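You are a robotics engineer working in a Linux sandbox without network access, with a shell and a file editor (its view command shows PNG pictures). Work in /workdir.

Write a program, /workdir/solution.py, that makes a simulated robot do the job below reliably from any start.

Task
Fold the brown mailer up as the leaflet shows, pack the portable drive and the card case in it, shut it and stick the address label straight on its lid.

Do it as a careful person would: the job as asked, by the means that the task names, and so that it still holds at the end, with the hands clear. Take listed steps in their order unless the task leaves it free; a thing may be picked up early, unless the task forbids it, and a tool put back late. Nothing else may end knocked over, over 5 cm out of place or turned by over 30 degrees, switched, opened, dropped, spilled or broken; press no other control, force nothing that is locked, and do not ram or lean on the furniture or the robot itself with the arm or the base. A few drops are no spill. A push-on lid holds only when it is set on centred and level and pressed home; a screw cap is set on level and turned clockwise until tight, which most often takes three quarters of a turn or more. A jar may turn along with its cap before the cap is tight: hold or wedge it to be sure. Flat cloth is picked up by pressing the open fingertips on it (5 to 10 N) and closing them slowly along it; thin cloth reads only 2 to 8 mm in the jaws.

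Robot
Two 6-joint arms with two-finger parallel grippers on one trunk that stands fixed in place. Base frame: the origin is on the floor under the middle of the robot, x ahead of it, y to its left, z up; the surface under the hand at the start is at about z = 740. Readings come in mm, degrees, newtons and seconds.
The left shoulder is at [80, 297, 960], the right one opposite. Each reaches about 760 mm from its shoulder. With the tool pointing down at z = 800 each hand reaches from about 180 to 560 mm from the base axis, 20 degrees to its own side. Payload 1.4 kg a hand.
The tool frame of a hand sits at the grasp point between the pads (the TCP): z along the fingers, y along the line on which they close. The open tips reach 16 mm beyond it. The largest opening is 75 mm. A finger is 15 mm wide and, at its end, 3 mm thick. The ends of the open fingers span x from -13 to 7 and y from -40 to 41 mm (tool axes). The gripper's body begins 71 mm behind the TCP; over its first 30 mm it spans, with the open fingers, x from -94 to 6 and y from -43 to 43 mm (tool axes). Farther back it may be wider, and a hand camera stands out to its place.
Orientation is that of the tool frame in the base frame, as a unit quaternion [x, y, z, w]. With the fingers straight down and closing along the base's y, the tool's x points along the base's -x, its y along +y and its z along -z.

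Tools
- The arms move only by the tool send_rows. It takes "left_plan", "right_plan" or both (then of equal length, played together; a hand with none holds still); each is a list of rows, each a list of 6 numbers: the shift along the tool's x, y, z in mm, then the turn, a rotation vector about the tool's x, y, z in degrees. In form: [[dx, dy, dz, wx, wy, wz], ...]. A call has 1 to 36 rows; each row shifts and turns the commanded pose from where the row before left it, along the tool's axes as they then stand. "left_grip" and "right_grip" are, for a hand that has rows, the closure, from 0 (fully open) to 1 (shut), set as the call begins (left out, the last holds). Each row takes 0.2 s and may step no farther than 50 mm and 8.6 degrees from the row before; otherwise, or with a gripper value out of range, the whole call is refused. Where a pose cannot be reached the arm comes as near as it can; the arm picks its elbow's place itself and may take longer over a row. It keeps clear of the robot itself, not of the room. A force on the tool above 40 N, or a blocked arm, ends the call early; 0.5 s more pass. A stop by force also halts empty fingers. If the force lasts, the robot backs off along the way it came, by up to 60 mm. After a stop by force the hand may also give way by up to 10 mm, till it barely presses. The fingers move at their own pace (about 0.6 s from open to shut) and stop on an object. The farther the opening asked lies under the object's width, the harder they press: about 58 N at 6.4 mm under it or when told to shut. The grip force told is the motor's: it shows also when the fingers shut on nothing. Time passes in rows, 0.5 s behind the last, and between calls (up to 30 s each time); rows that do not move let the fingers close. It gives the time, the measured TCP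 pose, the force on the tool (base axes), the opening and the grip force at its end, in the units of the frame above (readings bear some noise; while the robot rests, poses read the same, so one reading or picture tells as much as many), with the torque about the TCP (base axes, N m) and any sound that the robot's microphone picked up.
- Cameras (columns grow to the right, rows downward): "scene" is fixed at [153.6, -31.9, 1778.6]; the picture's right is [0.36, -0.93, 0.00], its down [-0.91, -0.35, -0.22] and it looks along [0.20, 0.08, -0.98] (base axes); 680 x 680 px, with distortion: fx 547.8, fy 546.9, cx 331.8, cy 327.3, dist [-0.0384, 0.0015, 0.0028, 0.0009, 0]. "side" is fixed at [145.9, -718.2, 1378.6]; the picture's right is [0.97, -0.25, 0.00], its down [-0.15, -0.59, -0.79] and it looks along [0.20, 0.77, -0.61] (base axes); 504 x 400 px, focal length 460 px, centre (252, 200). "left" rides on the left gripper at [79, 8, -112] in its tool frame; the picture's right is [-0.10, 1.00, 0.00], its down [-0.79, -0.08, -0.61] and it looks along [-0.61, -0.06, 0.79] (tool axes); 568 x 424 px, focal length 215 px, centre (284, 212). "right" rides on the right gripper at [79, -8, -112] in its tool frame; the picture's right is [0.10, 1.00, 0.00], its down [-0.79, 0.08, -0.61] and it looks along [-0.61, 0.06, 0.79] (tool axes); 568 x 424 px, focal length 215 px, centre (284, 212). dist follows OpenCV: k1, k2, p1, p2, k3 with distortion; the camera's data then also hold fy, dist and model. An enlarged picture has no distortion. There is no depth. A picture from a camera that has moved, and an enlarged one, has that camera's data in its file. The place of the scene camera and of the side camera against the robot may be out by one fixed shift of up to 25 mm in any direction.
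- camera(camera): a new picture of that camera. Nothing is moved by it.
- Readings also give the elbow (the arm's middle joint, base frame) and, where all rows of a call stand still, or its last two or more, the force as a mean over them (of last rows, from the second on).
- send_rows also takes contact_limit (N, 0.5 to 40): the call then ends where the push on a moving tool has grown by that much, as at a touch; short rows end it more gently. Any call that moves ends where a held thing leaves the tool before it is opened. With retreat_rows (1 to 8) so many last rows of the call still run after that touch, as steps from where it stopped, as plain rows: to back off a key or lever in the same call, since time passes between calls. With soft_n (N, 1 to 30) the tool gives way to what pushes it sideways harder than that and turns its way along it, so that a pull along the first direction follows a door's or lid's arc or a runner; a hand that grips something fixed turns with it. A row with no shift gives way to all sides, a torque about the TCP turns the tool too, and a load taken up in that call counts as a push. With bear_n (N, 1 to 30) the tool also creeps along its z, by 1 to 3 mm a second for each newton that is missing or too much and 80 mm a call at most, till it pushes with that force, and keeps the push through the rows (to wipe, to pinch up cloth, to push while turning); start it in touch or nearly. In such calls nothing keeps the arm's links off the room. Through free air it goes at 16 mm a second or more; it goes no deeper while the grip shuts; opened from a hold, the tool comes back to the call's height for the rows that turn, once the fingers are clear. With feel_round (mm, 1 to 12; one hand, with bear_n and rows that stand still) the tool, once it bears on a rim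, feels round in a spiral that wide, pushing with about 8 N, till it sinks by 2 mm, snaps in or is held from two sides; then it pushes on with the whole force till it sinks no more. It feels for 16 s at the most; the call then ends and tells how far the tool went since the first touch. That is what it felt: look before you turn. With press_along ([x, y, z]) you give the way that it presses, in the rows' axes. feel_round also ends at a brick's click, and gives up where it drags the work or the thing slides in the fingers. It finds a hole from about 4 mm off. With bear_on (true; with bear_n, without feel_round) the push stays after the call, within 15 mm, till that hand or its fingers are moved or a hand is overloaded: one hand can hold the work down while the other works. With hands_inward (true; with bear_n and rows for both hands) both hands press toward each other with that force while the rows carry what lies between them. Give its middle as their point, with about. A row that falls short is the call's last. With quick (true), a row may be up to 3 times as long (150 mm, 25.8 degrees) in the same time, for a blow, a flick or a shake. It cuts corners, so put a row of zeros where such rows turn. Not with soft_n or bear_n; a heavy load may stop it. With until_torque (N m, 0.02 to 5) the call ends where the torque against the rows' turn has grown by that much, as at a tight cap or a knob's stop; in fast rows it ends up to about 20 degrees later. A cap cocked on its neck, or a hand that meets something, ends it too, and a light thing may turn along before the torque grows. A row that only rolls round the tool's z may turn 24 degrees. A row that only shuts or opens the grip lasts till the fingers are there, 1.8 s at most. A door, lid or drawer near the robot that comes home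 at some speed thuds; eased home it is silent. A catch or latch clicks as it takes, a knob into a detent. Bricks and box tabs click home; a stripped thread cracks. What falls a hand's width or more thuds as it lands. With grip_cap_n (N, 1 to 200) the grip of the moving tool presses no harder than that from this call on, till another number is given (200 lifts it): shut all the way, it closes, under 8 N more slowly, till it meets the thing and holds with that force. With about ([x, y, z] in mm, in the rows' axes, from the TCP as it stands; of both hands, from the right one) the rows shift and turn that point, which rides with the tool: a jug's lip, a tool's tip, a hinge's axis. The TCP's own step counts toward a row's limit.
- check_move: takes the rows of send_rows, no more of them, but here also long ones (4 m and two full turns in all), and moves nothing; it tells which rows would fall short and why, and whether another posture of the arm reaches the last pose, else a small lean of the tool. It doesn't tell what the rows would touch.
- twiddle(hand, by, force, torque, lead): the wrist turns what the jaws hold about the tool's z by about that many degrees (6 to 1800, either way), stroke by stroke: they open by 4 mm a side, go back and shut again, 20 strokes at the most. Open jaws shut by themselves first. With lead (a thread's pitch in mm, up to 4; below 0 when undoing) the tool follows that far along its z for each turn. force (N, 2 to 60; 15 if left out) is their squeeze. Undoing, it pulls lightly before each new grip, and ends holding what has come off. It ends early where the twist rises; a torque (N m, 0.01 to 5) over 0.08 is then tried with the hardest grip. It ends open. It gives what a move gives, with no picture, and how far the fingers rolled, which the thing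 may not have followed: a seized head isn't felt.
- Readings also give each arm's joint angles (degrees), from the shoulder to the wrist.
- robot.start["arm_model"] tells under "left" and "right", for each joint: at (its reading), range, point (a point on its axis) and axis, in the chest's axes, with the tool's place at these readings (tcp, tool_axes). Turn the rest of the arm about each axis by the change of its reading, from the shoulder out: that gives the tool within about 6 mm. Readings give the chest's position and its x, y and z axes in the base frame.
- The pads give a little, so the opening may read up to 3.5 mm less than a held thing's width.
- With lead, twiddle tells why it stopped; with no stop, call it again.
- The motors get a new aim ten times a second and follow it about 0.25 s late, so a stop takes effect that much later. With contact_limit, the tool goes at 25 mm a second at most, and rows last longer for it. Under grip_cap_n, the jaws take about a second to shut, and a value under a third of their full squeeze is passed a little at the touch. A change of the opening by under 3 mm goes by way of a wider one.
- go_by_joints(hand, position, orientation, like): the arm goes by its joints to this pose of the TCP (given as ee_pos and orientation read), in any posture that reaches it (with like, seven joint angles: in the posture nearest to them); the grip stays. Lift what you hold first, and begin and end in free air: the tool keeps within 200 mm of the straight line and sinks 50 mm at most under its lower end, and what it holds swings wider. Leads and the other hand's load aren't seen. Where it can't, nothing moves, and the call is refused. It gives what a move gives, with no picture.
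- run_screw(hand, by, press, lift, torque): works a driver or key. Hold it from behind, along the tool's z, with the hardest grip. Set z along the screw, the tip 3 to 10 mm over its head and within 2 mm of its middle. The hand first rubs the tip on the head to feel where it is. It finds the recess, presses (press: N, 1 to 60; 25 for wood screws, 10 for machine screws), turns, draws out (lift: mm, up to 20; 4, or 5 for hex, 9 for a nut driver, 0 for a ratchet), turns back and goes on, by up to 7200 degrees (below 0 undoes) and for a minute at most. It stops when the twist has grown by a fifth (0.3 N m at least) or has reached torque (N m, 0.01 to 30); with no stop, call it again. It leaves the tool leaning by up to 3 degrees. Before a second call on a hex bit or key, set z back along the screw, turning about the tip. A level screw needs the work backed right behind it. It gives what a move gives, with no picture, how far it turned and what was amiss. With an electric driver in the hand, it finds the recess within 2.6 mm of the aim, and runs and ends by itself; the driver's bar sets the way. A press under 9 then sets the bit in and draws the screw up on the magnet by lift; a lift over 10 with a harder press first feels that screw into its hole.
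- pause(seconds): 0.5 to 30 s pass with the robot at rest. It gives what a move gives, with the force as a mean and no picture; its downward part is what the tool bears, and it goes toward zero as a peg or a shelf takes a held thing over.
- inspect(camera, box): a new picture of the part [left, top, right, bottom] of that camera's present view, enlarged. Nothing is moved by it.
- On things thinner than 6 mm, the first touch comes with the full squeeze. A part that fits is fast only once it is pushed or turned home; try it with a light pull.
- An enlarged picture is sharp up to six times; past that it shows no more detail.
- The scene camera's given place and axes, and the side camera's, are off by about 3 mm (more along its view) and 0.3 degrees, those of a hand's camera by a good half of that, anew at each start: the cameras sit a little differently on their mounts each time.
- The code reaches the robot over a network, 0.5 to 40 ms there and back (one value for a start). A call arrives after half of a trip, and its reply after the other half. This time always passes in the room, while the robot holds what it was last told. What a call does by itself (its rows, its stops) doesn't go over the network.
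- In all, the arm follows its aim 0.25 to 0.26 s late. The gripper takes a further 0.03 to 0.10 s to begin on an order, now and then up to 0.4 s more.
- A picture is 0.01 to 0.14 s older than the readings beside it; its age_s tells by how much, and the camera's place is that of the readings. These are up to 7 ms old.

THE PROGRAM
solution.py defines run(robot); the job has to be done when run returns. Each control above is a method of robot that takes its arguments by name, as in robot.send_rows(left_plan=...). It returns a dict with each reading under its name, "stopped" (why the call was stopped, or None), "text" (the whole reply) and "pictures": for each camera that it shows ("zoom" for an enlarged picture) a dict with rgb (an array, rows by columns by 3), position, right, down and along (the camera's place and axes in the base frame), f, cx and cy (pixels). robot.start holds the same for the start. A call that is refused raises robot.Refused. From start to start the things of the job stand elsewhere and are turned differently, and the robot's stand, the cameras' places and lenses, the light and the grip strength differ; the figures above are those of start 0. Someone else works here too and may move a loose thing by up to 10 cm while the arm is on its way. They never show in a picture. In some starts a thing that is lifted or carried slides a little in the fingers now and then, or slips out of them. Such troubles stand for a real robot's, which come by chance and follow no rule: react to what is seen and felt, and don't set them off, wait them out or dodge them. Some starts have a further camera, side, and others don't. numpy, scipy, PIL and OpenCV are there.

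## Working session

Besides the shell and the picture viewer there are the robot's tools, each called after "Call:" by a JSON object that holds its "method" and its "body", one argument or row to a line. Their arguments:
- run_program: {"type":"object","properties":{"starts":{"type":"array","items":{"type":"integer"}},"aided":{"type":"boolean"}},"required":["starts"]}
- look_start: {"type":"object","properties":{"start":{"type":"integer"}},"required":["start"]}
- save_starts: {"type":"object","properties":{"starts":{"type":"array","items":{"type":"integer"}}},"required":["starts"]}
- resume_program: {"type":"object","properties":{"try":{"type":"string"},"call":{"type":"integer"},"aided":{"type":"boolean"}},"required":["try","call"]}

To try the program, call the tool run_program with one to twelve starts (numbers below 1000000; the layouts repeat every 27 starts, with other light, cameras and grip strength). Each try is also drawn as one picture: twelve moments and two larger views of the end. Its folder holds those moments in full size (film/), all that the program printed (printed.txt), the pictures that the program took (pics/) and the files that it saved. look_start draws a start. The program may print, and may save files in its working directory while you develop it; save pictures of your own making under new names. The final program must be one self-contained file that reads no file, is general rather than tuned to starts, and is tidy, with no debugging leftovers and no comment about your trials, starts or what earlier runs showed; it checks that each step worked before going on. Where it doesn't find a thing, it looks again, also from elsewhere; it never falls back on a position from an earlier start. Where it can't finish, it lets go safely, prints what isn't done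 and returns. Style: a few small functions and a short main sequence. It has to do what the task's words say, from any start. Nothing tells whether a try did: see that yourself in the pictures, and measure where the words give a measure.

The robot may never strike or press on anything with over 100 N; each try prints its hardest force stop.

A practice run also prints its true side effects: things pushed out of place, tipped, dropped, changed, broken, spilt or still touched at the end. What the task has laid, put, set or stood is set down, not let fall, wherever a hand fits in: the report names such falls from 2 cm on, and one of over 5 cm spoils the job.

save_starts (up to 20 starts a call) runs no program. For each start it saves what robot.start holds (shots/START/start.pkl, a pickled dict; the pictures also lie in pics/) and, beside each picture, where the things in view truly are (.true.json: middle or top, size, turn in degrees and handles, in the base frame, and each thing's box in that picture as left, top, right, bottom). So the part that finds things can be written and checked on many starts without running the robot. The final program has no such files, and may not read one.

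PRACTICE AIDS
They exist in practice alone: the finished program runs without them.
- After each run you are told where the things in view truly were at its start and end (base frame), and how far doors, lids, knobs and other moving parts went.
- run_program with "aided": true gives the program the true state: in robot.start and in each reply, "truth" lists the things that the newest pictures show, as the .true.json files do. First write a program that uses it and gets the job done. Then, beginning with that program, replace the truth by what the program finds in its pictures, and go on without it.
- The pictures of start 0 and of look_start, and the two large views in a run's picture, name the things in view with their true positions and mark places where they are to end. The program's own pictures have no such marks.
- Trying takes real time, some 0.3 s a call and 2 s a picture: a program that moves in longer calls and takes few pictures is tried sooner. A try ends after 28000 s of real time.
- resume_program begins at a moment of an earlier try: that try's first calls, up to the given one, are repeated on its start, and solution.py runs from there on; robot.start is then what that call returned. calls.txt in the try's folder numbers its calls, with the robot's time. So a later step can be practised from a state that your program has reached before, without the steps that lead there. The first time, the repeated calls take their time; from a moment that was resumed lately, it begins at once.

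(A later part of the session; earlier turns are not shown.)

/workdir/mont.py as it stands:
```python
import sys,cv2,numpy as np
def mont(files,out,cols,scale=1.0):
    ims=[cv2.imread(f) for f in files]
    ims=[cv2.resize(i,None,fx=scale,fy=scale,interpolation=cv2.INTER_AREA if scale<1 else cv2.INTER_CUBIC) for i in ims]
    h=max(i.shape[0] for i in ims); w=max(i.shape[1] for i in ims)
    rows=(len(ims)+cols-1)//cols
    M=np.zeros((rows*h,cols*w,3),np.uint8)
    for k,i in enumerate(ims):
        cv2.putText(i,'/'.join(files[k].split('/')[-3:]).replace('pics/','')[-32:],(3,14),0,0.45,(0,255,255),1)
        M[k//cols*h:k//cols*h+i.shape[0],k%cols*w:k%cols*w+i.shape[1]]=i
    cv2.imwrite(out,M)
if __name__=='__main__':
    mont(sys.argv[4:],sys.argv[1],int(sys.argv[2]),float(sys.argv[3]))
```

Call:
{"method": "run_program", "body": {
  "starts": [0],
  "aided": true
}}

```text
start 0: the program ran to its end; ended at 3 s after 10 calls; force stops 0; side effects: none; picture: runs/003_start0/film.png
truly, at the start (base frame, mm): brown mailer middle [272.0, 53.0, 741.0], turned -111.0 degrees; portable drive middle [406.0, 312.0, 749.0], turned -96.0 degrees; brown mailer inside top [276.0, 51.0, 743.0], turned -111.0 degrees; card case middle [206.0, 290.0, 748.0], turned -143.0 degrees; address label middle [452.0, -295.0, 815.0], turned -113.0 degrees; brown mailer right back ear middle [314.0, -94.0, 741.0], turned to 0.0 degrees (shut 90.0, open 0.0); brown mailer left inner wall middle [343.0, 239.0, 741.0], turned to 0.0 degrees (shut 90.0, open 0.0); brown mailer left wall top middle [331.0, 207.0, 741.0], turned to 0.0 degrees (shut 90.0, open 0.0); brown mailer left outer wall middle [319.0, 174.0, 741.0], turned to 0.0 degrees (shut 90.0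, open 0.0); brown mailer right lid wing middle [406.0, -117.0, 741.0], turned to 0.0 degrees (shut 90.0, open 0.0); brown mailer left front ear middle [230.0, 200.0, 741.0], turned to -0.0 degrees (shut 90.0, open 0.0); brown mailer right outer wall middle [226.0, -69.0, 741.0], turned to 0.0 degrees (shut 90.0, open 0.0); brown mailer back wall middle [359.0, 19.0, 741.0], turned to -0.0 degrees (shut 90.0, open 0.0); brown mailer right wall top middle [213.0, -101.0, 741.0], turned to 0.0 degrees (shut 90.0, open 0.0); brown mailer lid middle [445.0, -13.0, 741.0], turned to -0.0 degrees (shut 90.0, open 0.0); brown mailer right inner wall middle [201.0, -133.0, 741.0], turned to 0.0 degrees (shut 90.0, open 0.0)
truly, at the end (base frame, mm): brown mailer middle [272.0, 53.0, 741.0], turned -111.0 degrees; portable drive middle [406.0, 312.0, 749.0], turned -96.0 degrees; brown mailer inside top [276.0, 51.0, 743.0], turned -111.0 degrees; card case middle [206.0, 290.0, 748.0], turned -143.0 degrees; address label middle [452.0, -295.0, 815.0], turned -113.0 degrees; purple receipt tray middle [285.0, -580.0, 757.0], turned 0.0 degrees; white receipt tray middle [470.0, -580.0, 757.0], turned 0.0 degrees; yellow tab middle [235.0, -736.0, 751.0], turned -90.0 degrees; label feeder middle [487.0, -310.0, 777.0], turned -113.0 degrees; brown mailer left inner wall middle [343.0, 239.0, 741.0], turned to 0.0 degrees (shut 90.0, open 0.0); green tab middle [235.0, -812.0, 751.0], turned -90.0 degrees; brown mailer left front ear middle [230.0, 200.0, 741.0], turned to -0.0 degrees (shut 90.0, open 0.0); brown mailer left wall top middle [331.0, 207.0, 741.0], turned to 0.0 degrees (shut 90.0, open 0.0); brown mailer right inner wall middle [201.0, -133.0, 741.0], turned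 to 0.0 degrees (shut 90.0, open 0.0); brown mailer left outer wall middle [319.0, 174.0, 741.0], turned to 0.0 degrees (shut 90.0, open 0.0)
truly, parts that move: brown mailer right back ear turns from 90 (shut) to 0 (open) degrees: 0 at the start, 0 to 0 on the way, 0 at the end; brown mailer left inner wall turns from 90 (shut) to 0 (open) degrees: 0 at the start, 0 to 0 on the way, 0 at the end; brown mailer left wall top turns from 90 (shut) to 0 (open) degrees: 0 at the start, 0 to 0 on the way, 0 at the end; brown mailer left outer wall turns from 90 (shut) to 0 (open) degrees: 0 at the start, 0 to 0 on the way, 0 at the end; brown mailer right lid wing turns from 90 (shut) to 0 (open) degrees: 0 at the start, 0 to 0 on the way, 0 at the end; brown mailer left front ear turns from 90 (shut) to 0 (open) degrees: -0 at the start, -0 to -0 on the way, -0 at the end; brown mailer right outer wall turns from 90 (shut) to 0 (open) degrees: 0 at the start, 0 to 0 on the way, 0 at the end; brown mailer back wall turns from 90 (shut) to 0 (open) degrees: -0 at the start, -0 to -0 on the way, -0 at the end
time_s: 1.6
left_ee_pos: [299.8, 256.6, 955.8]
left_orientation: [0.002, 1.0, 0.002, -0.001]
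left_wrist_force: [-0.1, 0.1, 0.3]
left_wrist_torque: [0.01, 0.01, -0.01]
left_grip_width: 75.0
left_finger_force: 0.1
left_joint angles: [8.8, 3.7, 0.0, 106.3, 70.1, 90.1, 8.6]
left_elbow: [97.7, 296.7, 1224.5]
right_ee_pos: [249.6, -481.6, 1000.0]
right_orientation: [0.001, 1.0, -0.004, -0.002]
right_wrist_force: [-2.5, 0.6, -1.3]
right_wrist_torque: [-0.05, 0.01, 0.01]
right_grip_width: 75.0
right_finger_force: 0.1
right_joint angles: [-37.5, 5.2, 0.0, 94.7, 80.1, 90.5, -37.5]
right_elbow: [96.4, -327.4, 1224.8]
chest position: [-0.1, 0.0, 960.1]
chest axes: [[1.0, -0.0001, 0.0], [0.0001, 1.0, 0.0], [0.0, 0.0, 1.0]]
time_s: 2.9
left_ee_pos: [250.2, 520.6, 999.5]
left_orientation: [-0.001, 1.0, 0.002, 0.0]
left_wrist_force: [-1.7, -1.7, -2.5]
left_wrist_torque: [0.0, -0.01, 0.06]
left_grip_width: 75.0
left_finger_force: 0.1
left_joint angles: [-43.2, 10.9, 0.0, 88.2, 80.8, 90.1, -43.2]
left_elbow: [108.5, 347.4, 1218.2]
right_ee_pos: [250.0, -481.4, 1000.2]
right_orientation: [0.001, 1.0, -0.003, -0.001]
right_wrist_force: [-0.7, 0.0, -1.2]
right_wrist_torque: [-0.08, -0.01, -0.02]
right_grip_width: 75.0
right_finger_force: 0.0
right_joint angles: [-37.6, 5.2, 0.0, 94.6, 80.1, 90.3, -37.5]
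right_elbow: [96.4, -327.4, 1224.8]
chest position: [-0.1, 0.1, 960.1]
chest axes: [[1.0, 0.0001, 0.0], [-0.0001, 1.0, 0.0], [0.0, 0.0, 1.0]]
4.74 times; it has an f, cx and cy of its own (680, 680, 3) 2595.1
4.14 times; it has an f, cx and cy of its own (680, 680, 3) 2267.4
4.79 times; it has an f, cx and cy of its own (680, 680, 3) 2626.7
2.60 times; it has an f, cx and cy of its own (680, 680, 3) 1423.5
5.82 times; it has an f, cx and cy of its own (680, 680, 3) 3188.1
3.64 times; it has an f, cx and cy of its own (400, 504, 3) 1673.1
1.54 times; it has an f, cx and cy of its own (400, 504, 3) 707.8
```

```bash
cd /workdir; ls -R runs/003_start0; cd runs/003_start0/pics; f=$(ls *zoom.png); python3 ../../../mont.py /workdir/m.png 3 1 $(echo $f | cut -d' ' -f1-6)
```

```text
runs/003_start0:
calls.txt
film
film.png
pics
printed.txt
solution.py

runs/003_start0/film:
00_0s.png
01_0s.png
02_0s.png
03_3s.png
04_3s.png
05_3s.png
06_3s.png
07_3s.png
08_3s.png
09_3s.png
10_3s.png
11_3s.png

runs/003_start0/pics:
000_left.json
000_left.png
000_right.json
000_right.png
000_scene.json
000_scene.png
000_side.json
000_side.png
003_zoom.json
003_zoom.png
004_zoom.json
004_zoom.png
005_zoom.json
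005_zoom.png
006_zoom.json
006_zoom.png
007_zoom.json
007_zoom.png
008_zoom.json
008_zoom.png
009_zoom.json
009_zoom.png
010_scene.json
010_scene.png
```

View /workdir/m.png

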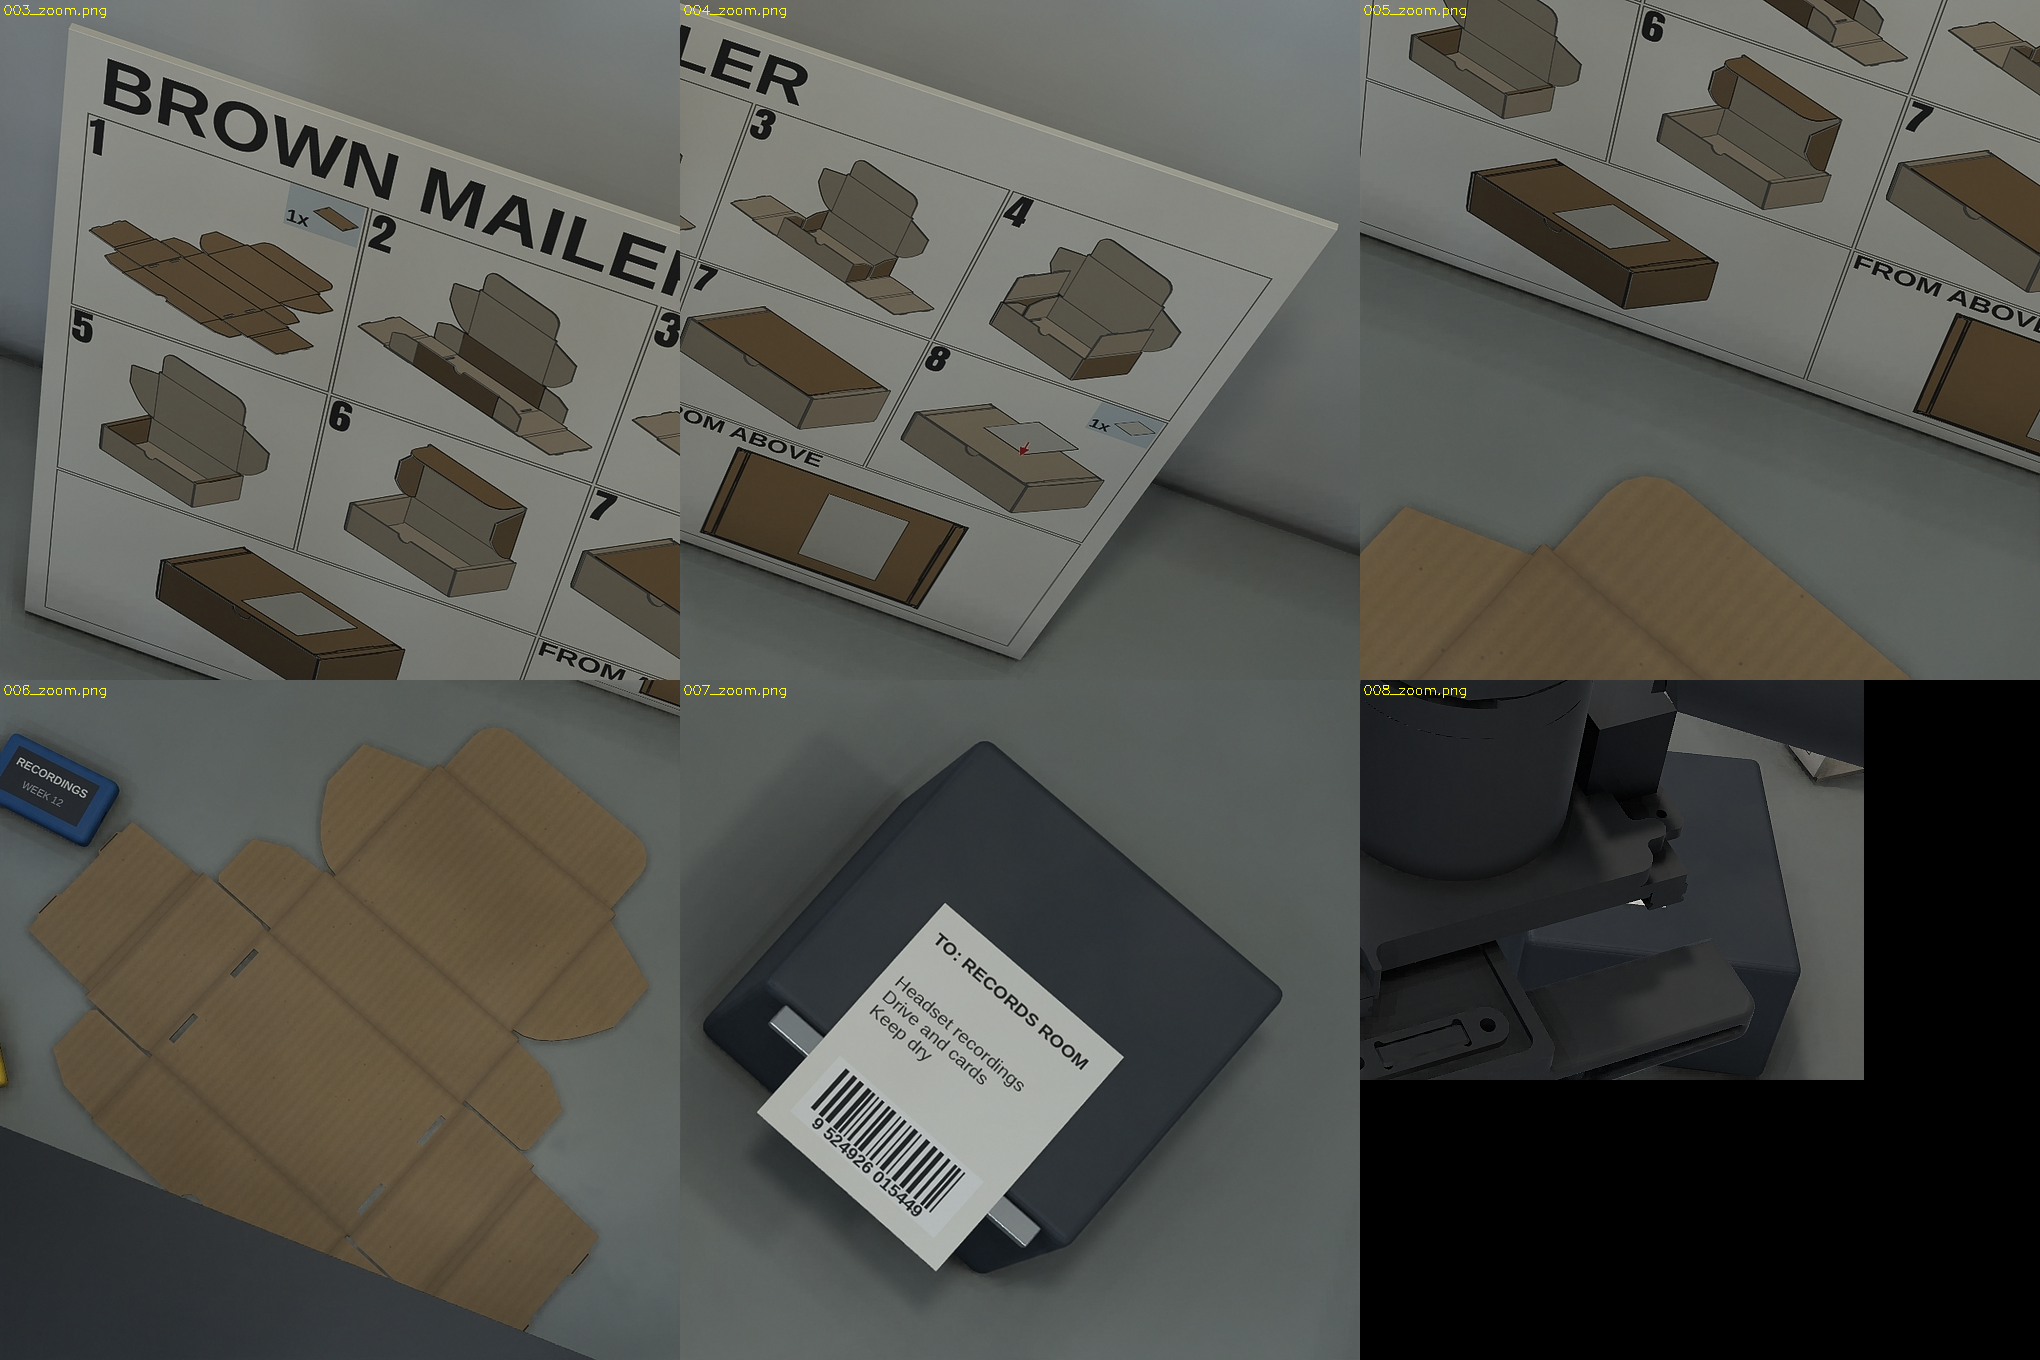

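```bash
cd /workdir; cat > geo.py <<'E'
import json,sys,pickle,numpy as np,collections
acc=collections.defaultdict(lambda:collections.defaultdict(list))
for s in range(40):
    seen={}
    for c in ['scene','side','left','right']:
        try:
            for t in json.load(open(f'shots/{s}/pics/000_{c}.true.json'))['things']:
                seen[t['name']]=t
        except FileNotFoundError: pass
    m=seen['brown mailer']; a=np.radians(m['yaw']+90); R=np.array([[np.cos(a),-np.sin(a),0],[np.sin(a),np.cos(a),0],[0,0,1]]); c=np.array(m['centre']);c[2]=740
    for n,t in seen.items():
        if n.startswith('brown mailer '):
            for k in ('centre','pivot','top'):
                if k in t: acc[n][k].append(R.T@(np.array(t[k])-c))
            if 'handles' in t: acc[n]['handle'].append(R.T@(np.array(t['handles'][0])-c))
            if 'axis' in t: acc[n]['axis'].append(R.T@np.array(t['axis'])); acc[n]['so'].append(t['shut_open'])
    if 'label feeder' in seen: print(s,seen['label feeder'],seen['address label'])
for n in sorted(acc):
    print(n[13:],len(next(iter(acc[n].values()))),{k:np.mean(v,0).round(1).tolist() for k,v in acc[n].items()})
E
python3 geo.py; cat runs/003_start0/calls.txt
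```

```text
2 {'name': 'label feeder', 'centre': [479.0, -293.0, 777.0], 'size': [120.0, 118.0, 75.0], 'yaw': -59.0, 'tilt': 0, 'foot_top_z': [740.0, 815.0], 'box': [337, 174, 430, 253]} {'name': 'address label', 'centre': [447.0, -313.0, 815.0], 'size': [70.0, 90.0, 0.0], 'yaw': -59.0, 'tilt': 0, 'foot_top_z': [814.0, 816.0], 'box': [359, 184, 414, 238]}
19 {'name': 'label feeder', 'centre': [526.0, -341.0, 777.0], 'size': [120.0, 118.0, 75.0], 'yaw': -98.0, 'tilt': 0, 'foot_top_z': [740.0, 815.0], 'box': [144, 199, 233, 278]} {'name': 'address label', 'centre': [488.0, -336.0, 815.0], 'size': [70.0, 90.0, 0.0], 'yaw': -98.0, 'tilt': 0, 'foot_top_z': [814.0, 816.0], 'box': [158, 208, 192, 235]}
back wall 27 {'centre': [93.3, -0.1, 1.0], 'pivot': [61.5, -0.0, 1.0], 'axis': [-0.0, -1.0, 0.0], 'so': [90.0, 0.0]}
front wall 34 {'centre': [-92.7, 0.3, 1.0], 'pivot': [-61.4, 0.1, 1.0], 'axis': [0.0, 1.0, 0.0], 'so': [90.0, 0.0]}
inside 40 {'top': [4.1, 0.0, 3.0]}
left back ear 21 {'centre': [91.8, 122.5, 1.0], 'pivot': [93.7, 94.9, 1.0], 'handle': [87.8, 144.5, 1.0], 'axis': [1.0, 0.0, 0.0], 'so': [90.0, 0.0]}
left front ear 33 {'centre': [-91.6, 122.4, 1.0], 'pivot': [-93.8, 95.1, 1.0], 'handle': [-87.7, 144.6, 1.0], 'axis': [1.0, -0.0, 0.0], 'so': [90.0, 0.0]}
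left inner wall 31 {'centre': [-0.1, 199.1, 1.0], 'pivot': [-0.0, 168.1, 1.0], 'handle': [-0.1, 222.4, 1.0], 'axis': [1.0, 0.0, 0.0], 'so': [90.0, 0.0]}
left lid wing 7 {'centre': [186.2, 109.7, 1.0], 'pivot': [183.4, 86.4, 1.0], 'handle': [198.9, 132.4, 1.0], 'axis': [1.0, -0.0, 0.0], 'so': [90.0, 0.0]}
left outer wall 39 {'centre': [0.0, 130.0, 1.0], 'pivot': [-0.0, 98.4, 1.0], 'axis': [1.0, 0.0, 0.0], 'so': [90.0, 0.0]}
left wall top 34 {'centre': [-0.0, 164.9, 1.0], 'pivot': [-0.1, 161.4, 1.0], 'axis': [1.0, 0.0, 0.0], 'so': [90.0, 0.0]}
lid 10 {'centre': [184.5, -0.1, 1.0], 'pivot': [124.6, -0.1, 1.0], 'axis': [-0.0, -1.0, 0.0], 'so': [90.0, 0.0]}
right back ear 35 {'centre': [91.7, -122.5, 1.0], 'pivot': [93.9, -94.9, 1.0], 'handle': [87.8, -144.4, 1.0], 'axis': [-1.0, 0.0, 0.0], 'so': [90.0, 0.0]}
right front ear 37 {'centre': [-91.6, -122.4, 1.0], 'pivot': [-93.9, -94.9, 1.0], 'handle': [-87.7, -144.2, 1.0], 'axis': [-1.0, 0.0, 0.0], 'so': [90.0, 0.0]}
right inner wall 35 {'centre': [-0.1, -199.1, 1.0], 'pivot': [-0.1, -168.0, 1.0], 'handle': [-0.1, -222.2, 1.0], 'axis': [-1.0, 0.0, 0.0], 'so': [90.0, 0.0]}
right lid wing 12 {'centre': [185.5, -110.5, 1.0], 'pivot': [182.8, -87.1, 1.0], 'handle': [198.3, -133.0, 1.0], 'axis': [-1.0, 0.0, 0.0], 'so': [90.0, 0.0]}
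right outer wall 39 {'centre': [0.0, -129.9, 1.0], 'pivot': [-0.0, -98.3, 1.0], 'axis': [-1.0, 0.0, 0.0], 'so': [90.0, 0.0]}
right wall top 39 {'centre': [-0.0, -164.8, 1.0], 'pivot': [0.0, -161.2, 1.0], 'axis': [-1.0, 0.0, 0.0], 'so': [90.0, 0.0]}
tuck flap 1 {'centre': [272.6, -1.8, 1.0], 'pivot': [244.6, -2.2, 1.0], 'handle': [292.9, -2.1, 1.0], 'axis': [-0.0, -1.0, 0.0], 'so': [90.0, 0.0]}
1 1.6 s go_by_joints
2 2.9 s go_by_joints
3 2.9 s inspect
4 2.9 s inspect
5 2.9 s inspect
6 2.9 s inspect
7 2.9 s inspect
8 2.9 s inspect
9 2.9 s inspect
10 3.0 s camera
```

```bash
cd /workdir; cat > solution.py <<'E'
import numpy as np, cv2, pickle
def proj(p,P):
    d=np.array(P,float)-p['position']; return np.array([p['cx']+p['f']*(d@p['right'])/(d@p['along']),p['cy']+p['f']*(d@p['down'])/(d@p['along'])])
def run(robot):
    r=robot.go_by_joints(hand='right',position=[250,-480,1000],orientation=[0,1,0,0])
    r=robot.go_by_joints(hand='left',position=[250,520,1000],orientation=[0,1,0,0])
    m=[t for t in robot.start['truth'] if t['name']=='brown mailer'][0]
    print(m)
    a=np.radians(m['yaw']+90); R=np.array([[np.cos(a),-np.sin(a),0],[np.sin(a),np.cos(a),0],[0,0,1]]); c=np.array(m['centre'])
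    p=robot.start['pictures']['scene']
    for q,h in [((80,0,0),150),((-30,130,0),75),((-30,-130,0),75),((200,0,0),85)]:
        u=proj(p,c+R@np.array(q))
        r=robot.inspect(camera='scene',box=[int(u[0]-h),int(u[1]-h),int(u[0]+h),int(u[1]+h)])
    r=robot.go_by_joints(hand='right',position=[300,-180,900],orientation=[0,1,0,0])
    for cam in ['scene','side']:
        p=robot.start['pictures'][cam]
        u=proj(p,[320,-180,980]); h=100
        r=robot.inspect(camera=cam,box=[max(0,int(u[0]-h)),max(0,int(u[1]-h)),int(u[0]+h),int(u[1]+h)])
    robot.camera(camera='right')
E
```

```text
(no output)
```

Call:
{"method": "run_program", "body": {
  "starts": [2],
  "aided": true
}}

```text
start 2: the program ran to its end; ended at 4 s after 10 calls; force stops 0; side effects: none; picture: runs/004_start2/film.png
truly, at the start (base frame, mm): brown mailer middle [403.0, 4.0, 741.0], turned -114.0 degrees; portable drive middle [400.0, 346.0, 749.0], turned -39.0 degrees; brown mailer inside top [407.0, 2.0, 743.0], turned -114.0 degrees; card case middle [639.0, 327.0, 748.0], turned -47.0 degrees; address label middle [447.0, -313.0, 815.0], turned -59.0 degrees; purple receipt tray middle [385.0, -530.0, 757.0], turned 0.0 degrees; brown mailer left front ear middle [368.0, 153.0, 741.0], turned to -0.0 degrees (shut 90.0, open 0.0); brown mailer left wall top middle [469.0, 155.0, 741.0], turned to 0.0 degrees (shut 90.0, open 0.0); brown mailer left outer wall middle [455.0, 123.0, 741.0], turned to 0.0 degrees (shut 90.0, open 0.0); brown mailer left inner wall middle [483.0, 186.0, 741.0], turned to 0.0 degrees (shut 90.0, open 0.0); brown mailer front wall middle [318.0, 41.0, 741.0], turned to 0.0 degrees (shut 90.0, open 0.0); yellow tab middle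 [335.0, -686.0, 751.0], turned -90.0 degrees; label feeder middle [479.0, -293.0, 777.0], turned -59.0 degrees; white receipt tray middle [570.0, -530.0, 757.0], turned 0.0 degrees; brown mailer left back ear middle [536.0, 79.0, 741.0], turned to 0.0 degrees (shut 90.0, open 0.0); green tab middle [335.0, -762.0, 751.0], turned -90.0 degrees
truly, at the end (base frame, mm): brown mailer middle [403.0, 4.0, 741.0], turned -114.0 degrees; portable drive middle [400.0, 346.0, 749.0], turned -39.0 degrees; brown mailer inside top [407.0, 2.0, 743.0], turned -114.0 degrees; card case middle [639.0, 327.0, 748.0], turned -47.0 degrees; address label middle [447.0, -313.0, 815.0], turned -59.0 degrees; brown mailer right inner wall middle [323.0, -178.0, 741.0], turned to 0.0 degrees (shut 90.0, open 0.0); brown mailer right wall top middle [337.0, -147.0, 741.0], turned to 0.0 degrees (shut 90.0, open 0.0); brown mailer right outer wall middle [351.0, -115.0, 741.0], turned to 0.0 degrees (shut 90.0, open 0.0); brown mailer right front ear middle [270.0, -71.0, 741.0], turned to -0.0 degrees (shut 90.0, open 0.0); brown mailer right back ear middle [438.0, -145.0, 741.0], turned to 0.0 degrees (shut 90.0, open 0.0); label feeder middle [479.0, -293.0, 777.0], turned -59.0 degrees; brown mailer front wall middle [318.0, 41.0, 741.0], turned to 0.0 degrees (shut 90.0, open 0.0); brown mailer right lid wing middle [528.0, -172.0, 741.0], turned to 0.0 degrees (shut 90.0, open 0.0); brown mailer back wall middle [488.0, -34.0, 741.0], turned to -0.0 degrees (shut 90.0, open 0.0); brown mailer lid middle [572.0, -70.0, 741.0], turned to -0.0 degrees (shut 90.0, open 0.0); brown mailer left front ear middle [368.0, 153.0, 741.0], turned to -0.0 degrees (shut 90.0, open 0.0)
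truly, parts that move: brown mailer left front ear turns from 90 (shut) to 0 (open) degrees: -0 at the start, -0 to -0 on the way, -0 at the end; brown mailer left wall top turns from 90 (shut) to 0 (open) degrees: 0 at the start, 0 to 0 on the way, 0 at the end; brown mailer left outer wall turns from 90 (shut) to 0 (open) degrees: 0 at the start, 0 to 0 on the way, 0 at the end; brown mailer left inner wall turns from 90 (shut) to 0 (open) degrees: 0 at the start, 0 to 0 on the way, 0 at the end; brown mailer front wall turns from 90 (shut) to 0 (open) degrees: 0 at the start, 0 to 0 on the way, 0 at the end; brown mailer left back ear turns from 90 (shut) to 0 (open) degrees: 0 at the start, 0 to 0 on the way, 0 at the end; brown mailer right front ear turns from 90 (shut) to 0 (open) degrees: -0 at the start, -0 to -0 on the way, -0 at the end; brown mailer back wall turns from 90 (shut) to 0 (open) degrees: -0 at the start, -0 to -0 on the way, -0 at the end
{'name': 'brown mailer', 'centre': [403.0, 4.0, 741.0], 'size': [196.0, 123.0, 3.0], 'yaw': -114.0, 'tilt': 0, 'foot_top_z': [740.0, 743.0]}
```

```bash
cd /workdir; ls runs/004_start2/pics; cat > rect.py <<'E'
import json,cv2,numpy as np,sys
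def load(f):
    p=json.load(open(f[:-4]+'.json')); p={k:(np.array(v) if isinstance(v,list) else v) for k,v in p.items()}; p['bgr']=cv2.imread(f); return p
def proj(p,P):
    d=P-p['position']; z=d@p['along']; x=d@p['right']/z; y=d@p['down']/z
    if 'dist' in p:
        k1,k2,p1,p2,k3=p['dist']; r=x*x+y*y; g=1+k1*r+k2*r*r+k3*r**3
        x,y=x*g+2*p1*x*y+p2*(r+2*x*x),y*g+p1*(r+2*y*y)+2*p2*x*y
    return np.stack([p['cx']+p['f']*x,p['cy']+p.get('fy',p['f'])*y],-1)
def rect(p,c,yaw,z,u0,u1,v0,v1,s):
    a=np.radians(yaw); U=np.array([np.cos(a),np.sin(a),0]); V=np.array([-np.sin(a),np.cos(a),0])
    uu,vv=np.meshgrid(np.arange(u1,u0,-1/s),np.arange(v1,v0,-1/s),indexing='ij')
    P=np.array([c[0],c[1],z])+uu[...,None]*U+vv[...,None]*V
    q=proj(p,P).astype(np.float32)
    return cv2.remap(p['bgr'],q[...,0],q[...,1],cv2.INTER_CUBIC)
if __name__=='__main__':
    p=load('runs/004_start2/pics/003_zoom.png')
    s=2.5
    im=rect(p,(403,4),-24,743,-140,320,-250,250,s)
    im=cv2.convertScaleAbs(im,alpha=1.6)
    for u in range(-140,321,20):
        y=int((320-u)*s); cv2.line(im,(0,y),(12,y),(0,255,255)); cv2.putText(im,str(u),(14,y+4),0,0.4,(0,255,255))
    for v in range(-240,241,20):
        x=int((250-v)*s); cv2.line(im,(x,0),(x,12),(0,255,255)); cv2.putText(im,str(v),(x-12,24),0,0.35,(0,255,255))
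    for u in range(-140,321,20):
        for v in range(-240,241,20): cv2.circle(im,(int((250-v)*s),int((320-u)*s)),1,(255,0,0),-1)
    cv2.imwrite('m.png',im)
E
python3 rect.py; cd runs/004_start2/pics;  python3 ../../../mont.py /workdir/m2.png 3 1 008_zoom.png 009_zoom.png 010_right.png
```

```text
000_left.json
000_left.png
000_right.json
000_right.png
000_scene.json
000_scene.png
000_side.json
000_side.png
003_zoom.json
003_zoom.png
004_zoom.json
004_zoom.png
005_zoom.json
005_zoom.png
006_zoom.json
006_zoom.png
008_zoom.json
008_zoom.png
009_zoom.json
009_zoom.png
010_right.json
010_right.png
```

View /workdir/m.png

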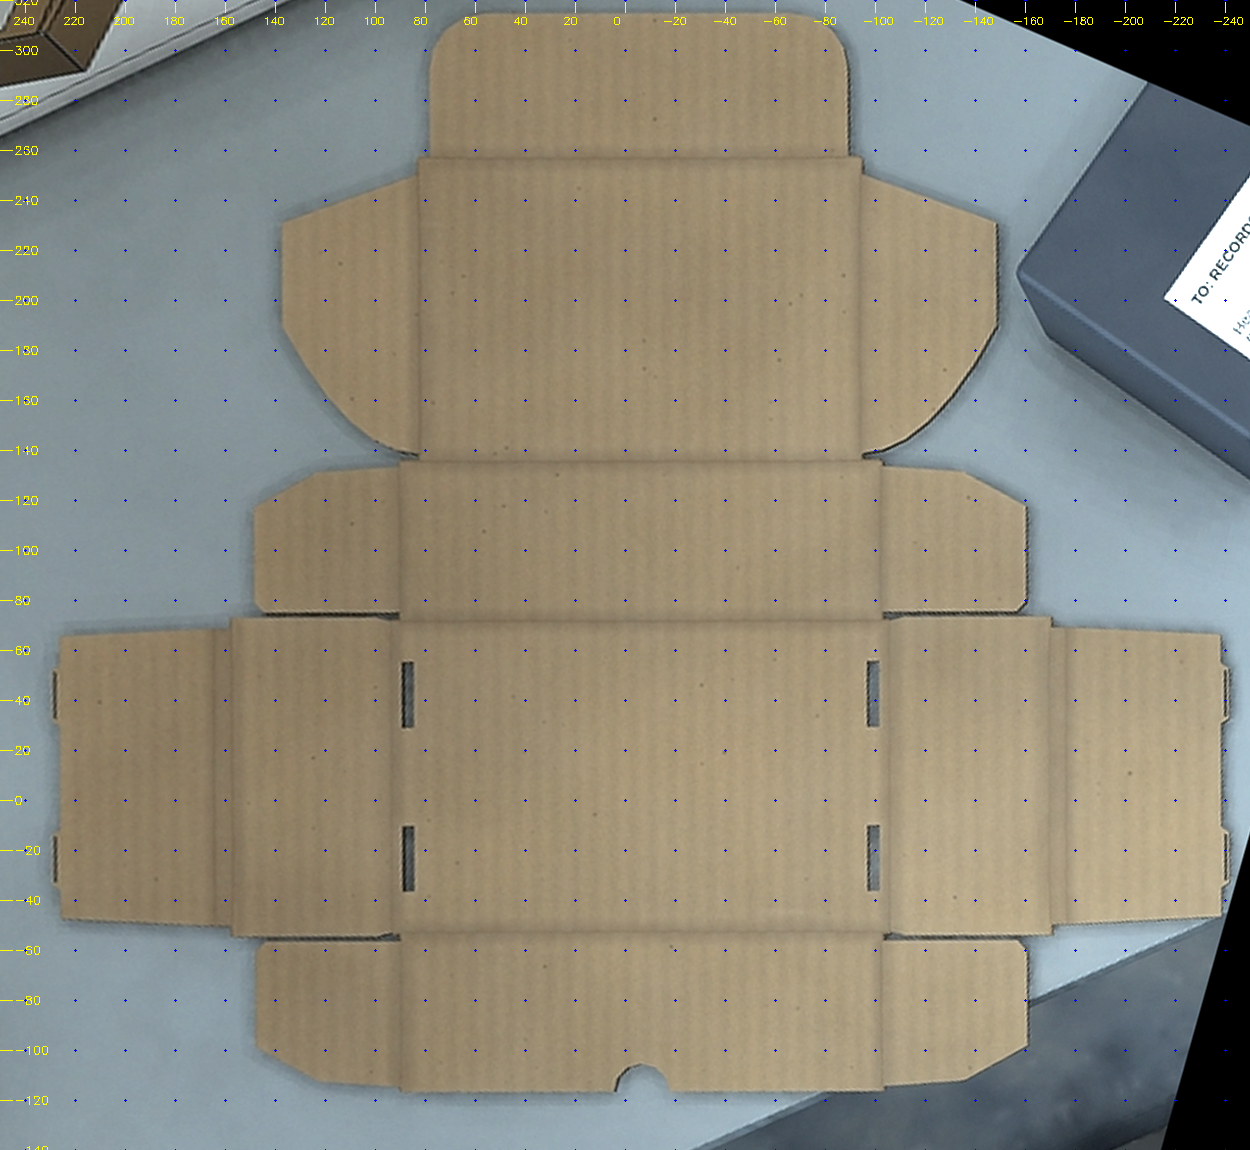

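View /workdir/m2.png

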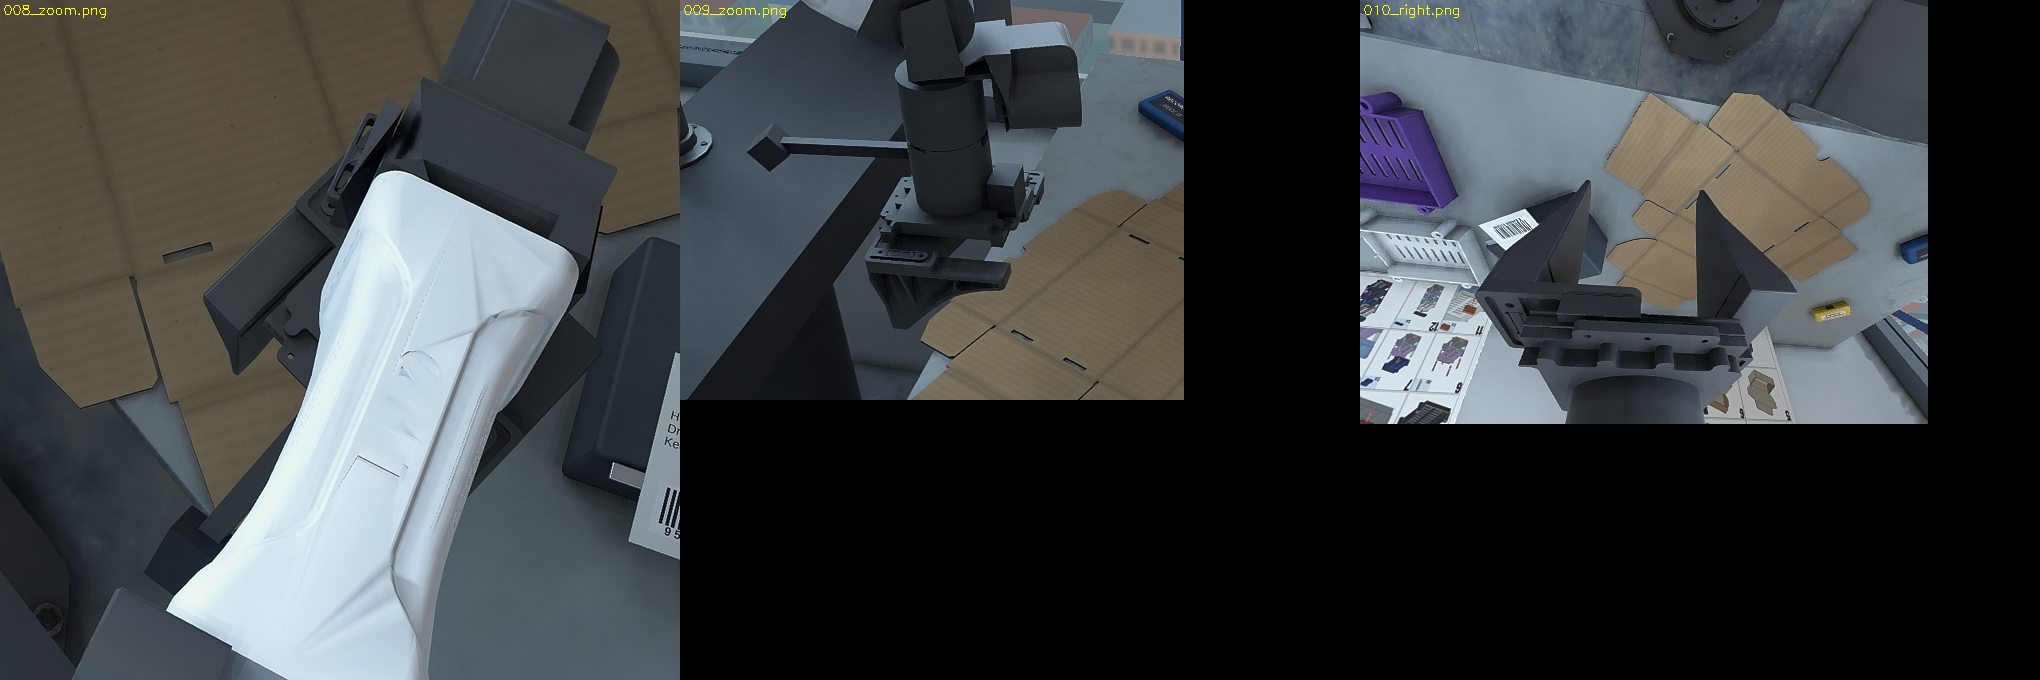

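```bash
cd /workdir; pip list 2>/dev/null | head -40; mkdir -p dev; cat > dev/lib0.py <<'E'
import numpy as np, cv2, pickle, time
from scipy.spatial.transform import Rotation as Rot
np.set_printoptions(precision=1, suppress=True, linewidth=200)
X, Y, Z = np.eye(3)
def rot(axis, deg): return Rot.from_rotvec(np.radians(deg) * np.array(axis, float) / np.linalg.norm(axis)).as_matrix()
def rvec(R): return np.degrees(Rot.from_matrix(R).as_rotvec())
def unit(v): v = np.array(v, float); return v / np.linalg.norm(v)
DOWN = np.diag([-1., 1, -1])
def frame(z, x):
    z = unit(z); x = unit(np.array(x, float) - z * (z @ np.array(x, float))); return np.stack([x, np.cross(z, x), z], 1)
def proj(p, P):
    d = np.array(P, float) - p['position']; z = d @ p['along']; x = d @ p['right'] / z; y = d @ p['down'] / z
    if 'dist' in p:
        k1, k2, p1, p2, k3 = p['dist']; r = x * x + y * y; g = 1 + k1 * r + k2 * r * r + k3 * r ** 3
        x, y = x * g + 2 * p1 * x * y + p2 * (r + 2 * x * x), y * g + p1 * (r + 2 * y * y) + 2 * p2 * x * y
    return np.stack([p['cx'] + p['f'] * x, p['cy'] + p.get('fy', p['f']) * y], -1)
class Rig:
    def __init__(s, robot):
        s.robot = robot; s.r = robot.start; s.n = 0
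        s.cmd = {h: s.pose(h) for h in ('left', 'right')}
        s.cams = dict(robot.start['pictures'])
    def pose(s, h): return np.array(s.r[h + '_ee_pos']), Rot.from_quat(s.r[h + '_orientation']).as_matrix()
    def rows(s, h, way, step, turn=8):
        p, R = s.cmd[h]; out = []
        for p2, R2 in way:
            R2 = R if R2 is None else R2; p2 = np.array(p2, float)
            w = rvec(R.T @ R2); n = max(1, int(np.ceil(max(np.linalg.norm(p2 - p) / step, np.linalg.norm(w) / turn))))
            d = (p2 - p) / n
            for i in range(n):
                out.append([*map(float, R.T @ d), *map(float, w / n)]); R = R @ Rot.from_rotvec(np.radians(w / n)).as_matrix()
            p = p2
        s.cmd[h] = (p, R); return out
    def go(s, step=30, still=0, grip=None, **kw):
        ways = {h: kw.pop(h) for h in ('left', 'right') if h in kw}
        plans = {h: s.rows(h, w, step) + [[0.] * 6] * still for h, w in ways.items()}
        n = max(map(len, plans.values()))
        for h in plans: plans[h] += [[0.] * 6] * (n - len(plans[h]))
        for i in range(0, n, 36):
            a = {h + '_plan': plans[h][i:i + 36] for h in plans}
            if grip is not None: a.update({h + '_grip': float(grip) for h in plans})
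            s.r = s.robot.send_rows(**a, **kw); s.n += 1
            if s.r['stopped']:
                print('STOPPED', s.r['stopped'])
                for h in plans: s.cmd[h] = s.pose(h)
                break
        return s.r
    def jump(s, h, p, R):
        s.r = s.robot.go_by_joints(hand=h, position=[float(v) for v in p], orientation=Rot.from_matrix(R).as_quat().tolist()); s.n += 1
        s.cmd[h] = (np.array(p, float), R)
    def say(s, h, tag=''):
        p, R = s.pose(h); c, C = s.cmd[h]
        print(s.n, tag, h[0], 'p', p, 'err', p - c, rvec(R @ C.T), 'F', np.array(s.r[h + '_wrist_force']), 'w', s.r[h + '_grip_width'], 'q', np.array(s.r[h + '_joint angles'])[[0, 1, 3, 4, 5, 6]].round())
    def zoom(s, cam, P, mm):
        p = s.cams[cam]; u = proj(p, P); h = mm * p['f'] / ((np.array(P) - p['position']) @ p['along']); H, W = p['rgb'].shape[:2]
        s.n += 1
        return s.robot.inspect(camera=cam, box=[max(0, int(u[0] - h)), max(0, int(u[1] - h * H / W)), min(W, int(u[0] + h)), min(H, int(u[1] + h * H / W))])
def angles(r):
    return ' '.join('%s=%.0f' % (''.join(w[0] for w in t['name'].split()[2:]), t['now']) for t in sorted(r.get('truth', []), key=lambda t: t['name']) if 'now' in t and 'mailer' in t['name'])
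def thing(r, name): return next((t for t in r.get('truth', []) if t['name'] == name), None)
E
cat > dev/e1.py <<'E'
def run(robot):
    g=Rig(robot)
    g.jump('left',[250,520,1000],DOWN)
    for p,R in [([350,-200,900],DOWN),([450,-100,800],DOWN),([450,-100,800],rot(Z,40)@DOWN),([350,-100,800],rot(Y,-30)@DOWN),([350,-200,900],DOWN)]:
        r=g.go(right=[(p,R)]); g.say('right')
        print(list(r['pictures']))
        g.go(right=[],still=2); g.say('right')
    print(r['text']); print(r.keys())
    for i in range(4):
        g.go(right=[(g.cmd['right'][0]+[1,0,0],None)]); g.say('right')
    for i in range(6):
        g.go(right=[(g.cmd['right'][0]-[1,0,0],None)]); g.say('right')
    for i in range(6):
        g.go(right=[(g.cmd['right'][0]-[0,0,1],None)]); g.say('right')
    sc=g.cams['scene']
    for grip in (1,0):
      for xx in ([0,0,1],[0,-1,0]):
        R=frame([1,0,0],xx); p=np.array([480,-200,1050.])
        g.jump('right',p,R); g.go(right=[],still=2,grip=grip); g.say('right')
        g.zoom('scene',p-R[:,2]*70,130)
E
cat dev/lib0.py dev/e1.py > solution.py
```

```text
(no output)
```

Call:
{"method": "run_program", "body": {
  "starts": [10]
}}

```text
start 10: the program crashed; ended at 25 s after 28 calls; force stops 0; side effects: none; picture: runs/005_start10/film.png
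truly, at the start (base frame, mm): brown mailer middle [397.0, -44.0, 741.0], turned -90.0 degrees; portable drive middle [362.0, 283.0, 749.0], turned -15.0 degrees; brown mailer inside top [401.0, -44.0, 743.0], turned -90.0 degrees; card case middle [584.0, 210.0, 748.0], turned 147.0 degrees; address label middle [527.0, -394.0, 815.0], turned -88.0 degrees; brown mailer right front ear middle [304.0, -166.0, 741.0], turned to -0.0 degrees (shut 90.0, open 0.0); brown mailer front wall middle [304.0, -44.0, 741.0], turned to 0.0 degrees (shut 90.0, open 0.0); brown mailer right outer wall middle [396.0, -174.0, 741.0], turned to 0.0 degrees (shut 90.0, open 0.0); brown mailer right wall top middle [396.0, -209.0, 741.0], turned to 0.0 degrees (shut 90.0, open 0.0); brown mailer right inner wall middle [395.0, -243.0, 741.0], turned to 0.0 degrees (shut 90.0, open 0.0); brown mailer right back ear middle [488.0, -167.0, 741.0], turned to 0.0 degrees (shut 90.0, open 0.0); brown mailer back wall middle [490.0, -45.0, 741.0], turned to -0.0 degrees (shut 90.0, open 0.0); brown mailer left front ear middle [306.0, 79.0, 741.0], turned to -0.0 degrees (shut 90.0, open 0.0); brown mailer left outer wall middle [397.0, 86.0, 741.0], turned to 0.0 degrees (shut 90.0, open 0.0); brown mailer left wall top middle [397.0, 121.0, 741.0], turned to 0.0 degrees (shut 90.0, open 0.0); brown mailer right lid wing middle [581.0, -156.0, 741.0], turned to 0.0 degrees (shut 90.0, open 0.0)
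truly, at the end (base frame, mm): brown mailer middle [397.0, -44.0, 741.0], turned -90.0 degrees; portable drive middle [362.0, 283.0, 749.0], turned -15.0 degrees; brown mailer inside top [401.0, -44.0, 743.0], turned -90.0 degrees; card case middle [584.0, 210.0, 748.0], turned 147.0 degrees; address label middle [527.0, -394.0, 815.0], turned -88.0 degrees; brown mailer right wall top middle [396.0, -209.0, 741.0], turned to 0.0 degrees (shut 90.0, open 0.0); brown mailer right outer wall middle [396.0, -174.0, 741.0], turned to 0.0 degrees (shut 90.0, open 0.0); brown mailer right front ear middle [304.0, -166.0, 741.0], turned to -0.0 degrees (shut 90.0, open 0.0); brown mailer right inner wall middle [395.0, -243.0, 741.0], turned to 0.0 degrees (shut 90.0, open 0.0); brown mailer right back ear middle [488.0, -167.0, 741.0], turned to 0.0 degrees (shut 90.0, open 0.0); brown mailer front wall middle [304.0, -44.0, 741.0], turned to 0.0 degrees (shut 90.0, open 0.0); brown mailer back wall middle [490.0, -45.0, 741.0], turned to -0.0 degrees (shut 90.0, open 0.0); brown mailer right lid wing middle [581.0, -156.0, 741.0], turned to 0.0 degrees (shut 90.0, open 0.0); label feeder middle [565.0, -393.0, 777.0], turned -88.0 degrees; brown mailer lid middle [581.0, -45.0, 741.0], turned to -0.0 degrees (shut 90.0, open 0.0); brown mailer left front ear middle [306.0, 79.0, 741.0], turned to -0.0 degrees (shut 90.0, open 0.0)
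truly, parts that move: brown mailer right front ear turns from 90 (shut) to 0 (open) degrees: -0 at the start, -0 to -0 on the way, -0 at the end; brown mailer front wall turns from 90 (shut) to 0 (open) degrees: 0 at the start, 0 to 0 on the way, 0 at the end; brown mailer right outer wall turns from 90 (shut) to 0 (open) degrees: 0 at the start, 0 to 0 on the way, 0 at the end; brown mailer right wall top turns from 90 (shut) to 0 (open) degrees: 0 at the start, 0 to 0 on the way, 0 at the end; brown mailer right inner wall turns from 90 (shut) to 0 (open) degrees: 0 at the start, 0 to 0 on the way, 0 at the end; brown mailer right back ear turns from 90 (shut) to 0 (open) degrees: 0 at the start, 0 to 0 on the way, 0 at the end; brown mailer back wall turns from 90 (shut) to 0 (open) degrees: -0 at the start, -0 to -0 on the way, -0 at the end; brown mailer left front ear turns from 90 (shut) to 0 (open) degrees: -0 at the start, -0 to -0 on the way, -0 at the end
] F [-0.3  0.   1. ] w 75.1 q [ 16.  20. 100.  60.  90.  17.]
16  r p [ 353.2 -200.6  899.1] err [ 0.2 -0.6 -0.9] [ 0.1 -0.1 -0.2] F [-1.1 -0.1  0.4] w 75.1 q [ 16.  20. 100.  60.  90.  17.]
17  r p [ 352.1 -200.3  899. ] err [ 0.1 -0.3 -1. ] [ 0.1 -0.1 -0.1] F [ 0.9  0.6 -0.7] w 75.1 q [ 16.  19. 100.  60.  90.  17.]
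18  r p [ 351.2 -200.1  899.5] err [ 0.2 -0.1 -0.5] [ 0.1 -0.1 -0.1] F [ 0.7  0.7 -0.6] w 75.1 q [ 16.  19. 101.  60.  90.  17.]
19  r p [ 350.3 -200.2  899.1] err [ 0.3 -0.2 -0.9] [ 0.  -0.1 -0. ] F [1.3 0.3 1. ] w 75.1 q [ 17.  19. 101.  60.  90.  17.]
20  r p [ 349.  -200.3  899. ] err [ 0.  -0.3 -1. ] [ 0.  0. -0.] F [ 1.4  0.2 -0.4] w 75.1 q [ 17.  19. 101.  60.  90.  17.]
21  r p [ 348.9 -200.4  899. ] err [ 0.9 -0.4 -1. ] [ 0.  0. -0.] F [ 1.5 -0.6  0.5] w 75.1 q [ 17.  19. 101.  60.  90.  17.]
22  r p [ 348.9 -200.3  899. ] err [ 0.9 -0.3  0. ] [ 0.  0. -0.] F [0.5 0.4 0.3] w 75.1 q [ 17.  19. 101.  60.  90.  17.]
23  r p [ 348.5 -200.5  897.5] err [ 0.5 -0.5 -0.5] [ 0.  0. -0.] F [0.1 1.2 0.5] w 75.1 q [ 17.  19. 102.  60.  90.  17.]
24  r p [ 347.8 -200.1  896.3] err [-0.2 -0.1 -0.7] [ 0.  0. -0.] F [ 1.  -0.1  0. ] w 75.1 q [ 17.  19. 102.  59.  90.  17.]
25  r p [ 347.8 -200.1  896.2] err [-0.2 -0.1  0.2] [ 0.  0. -0.] F [0.4 0.4 0.6] w 75.1 q [ 17.  19. 102.  59.  90.  17.]
26  r p [ 348.5 -200.3  895.7] err [ 0.5 -0.3  0.7] [ 0.1 -0.1 -0.1] F [ 0.1 -0.7 -0.3] w 75.1 q [ 17.  19. 102.  59.  90.  17.]
27  r p [ 347.9 -200.1  894.1] err [-0.1 -0.1  0.1] [ 0.1 -0.1 -0. ] F [ 0.6 -0.6  0.4] w 75.1 q [ 17.  19. 102.  59.  90.  17.]
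Traceback (most recent call last):
  File "solution.py", line 78, in run
    g.jump('right',p,R); g.go(right=[],still=2,grip=grip); g.say('right')
    ~~~~~~^^^^^^^^^^^^^
  File "solution.py", line 48, in jump
    s.r = s.robot.go_by_joints(hand=h, position=[float(v) for v in p], orientation=Rot.from_matrix(R).as_quat().tolist()); s.n += 1
          ~~~~~~~~~~~~~~~~~~~~^^^^^^^^^^^^^^^^^^^^^^^^^^^^^^^^^^^^^^^^^^^^^^^^^^^^^^^^^^^^^^^^^^^^^^^^^^^^^^^^^^^^^^^^^^^
Refused: it found no way there; nothing moved
```

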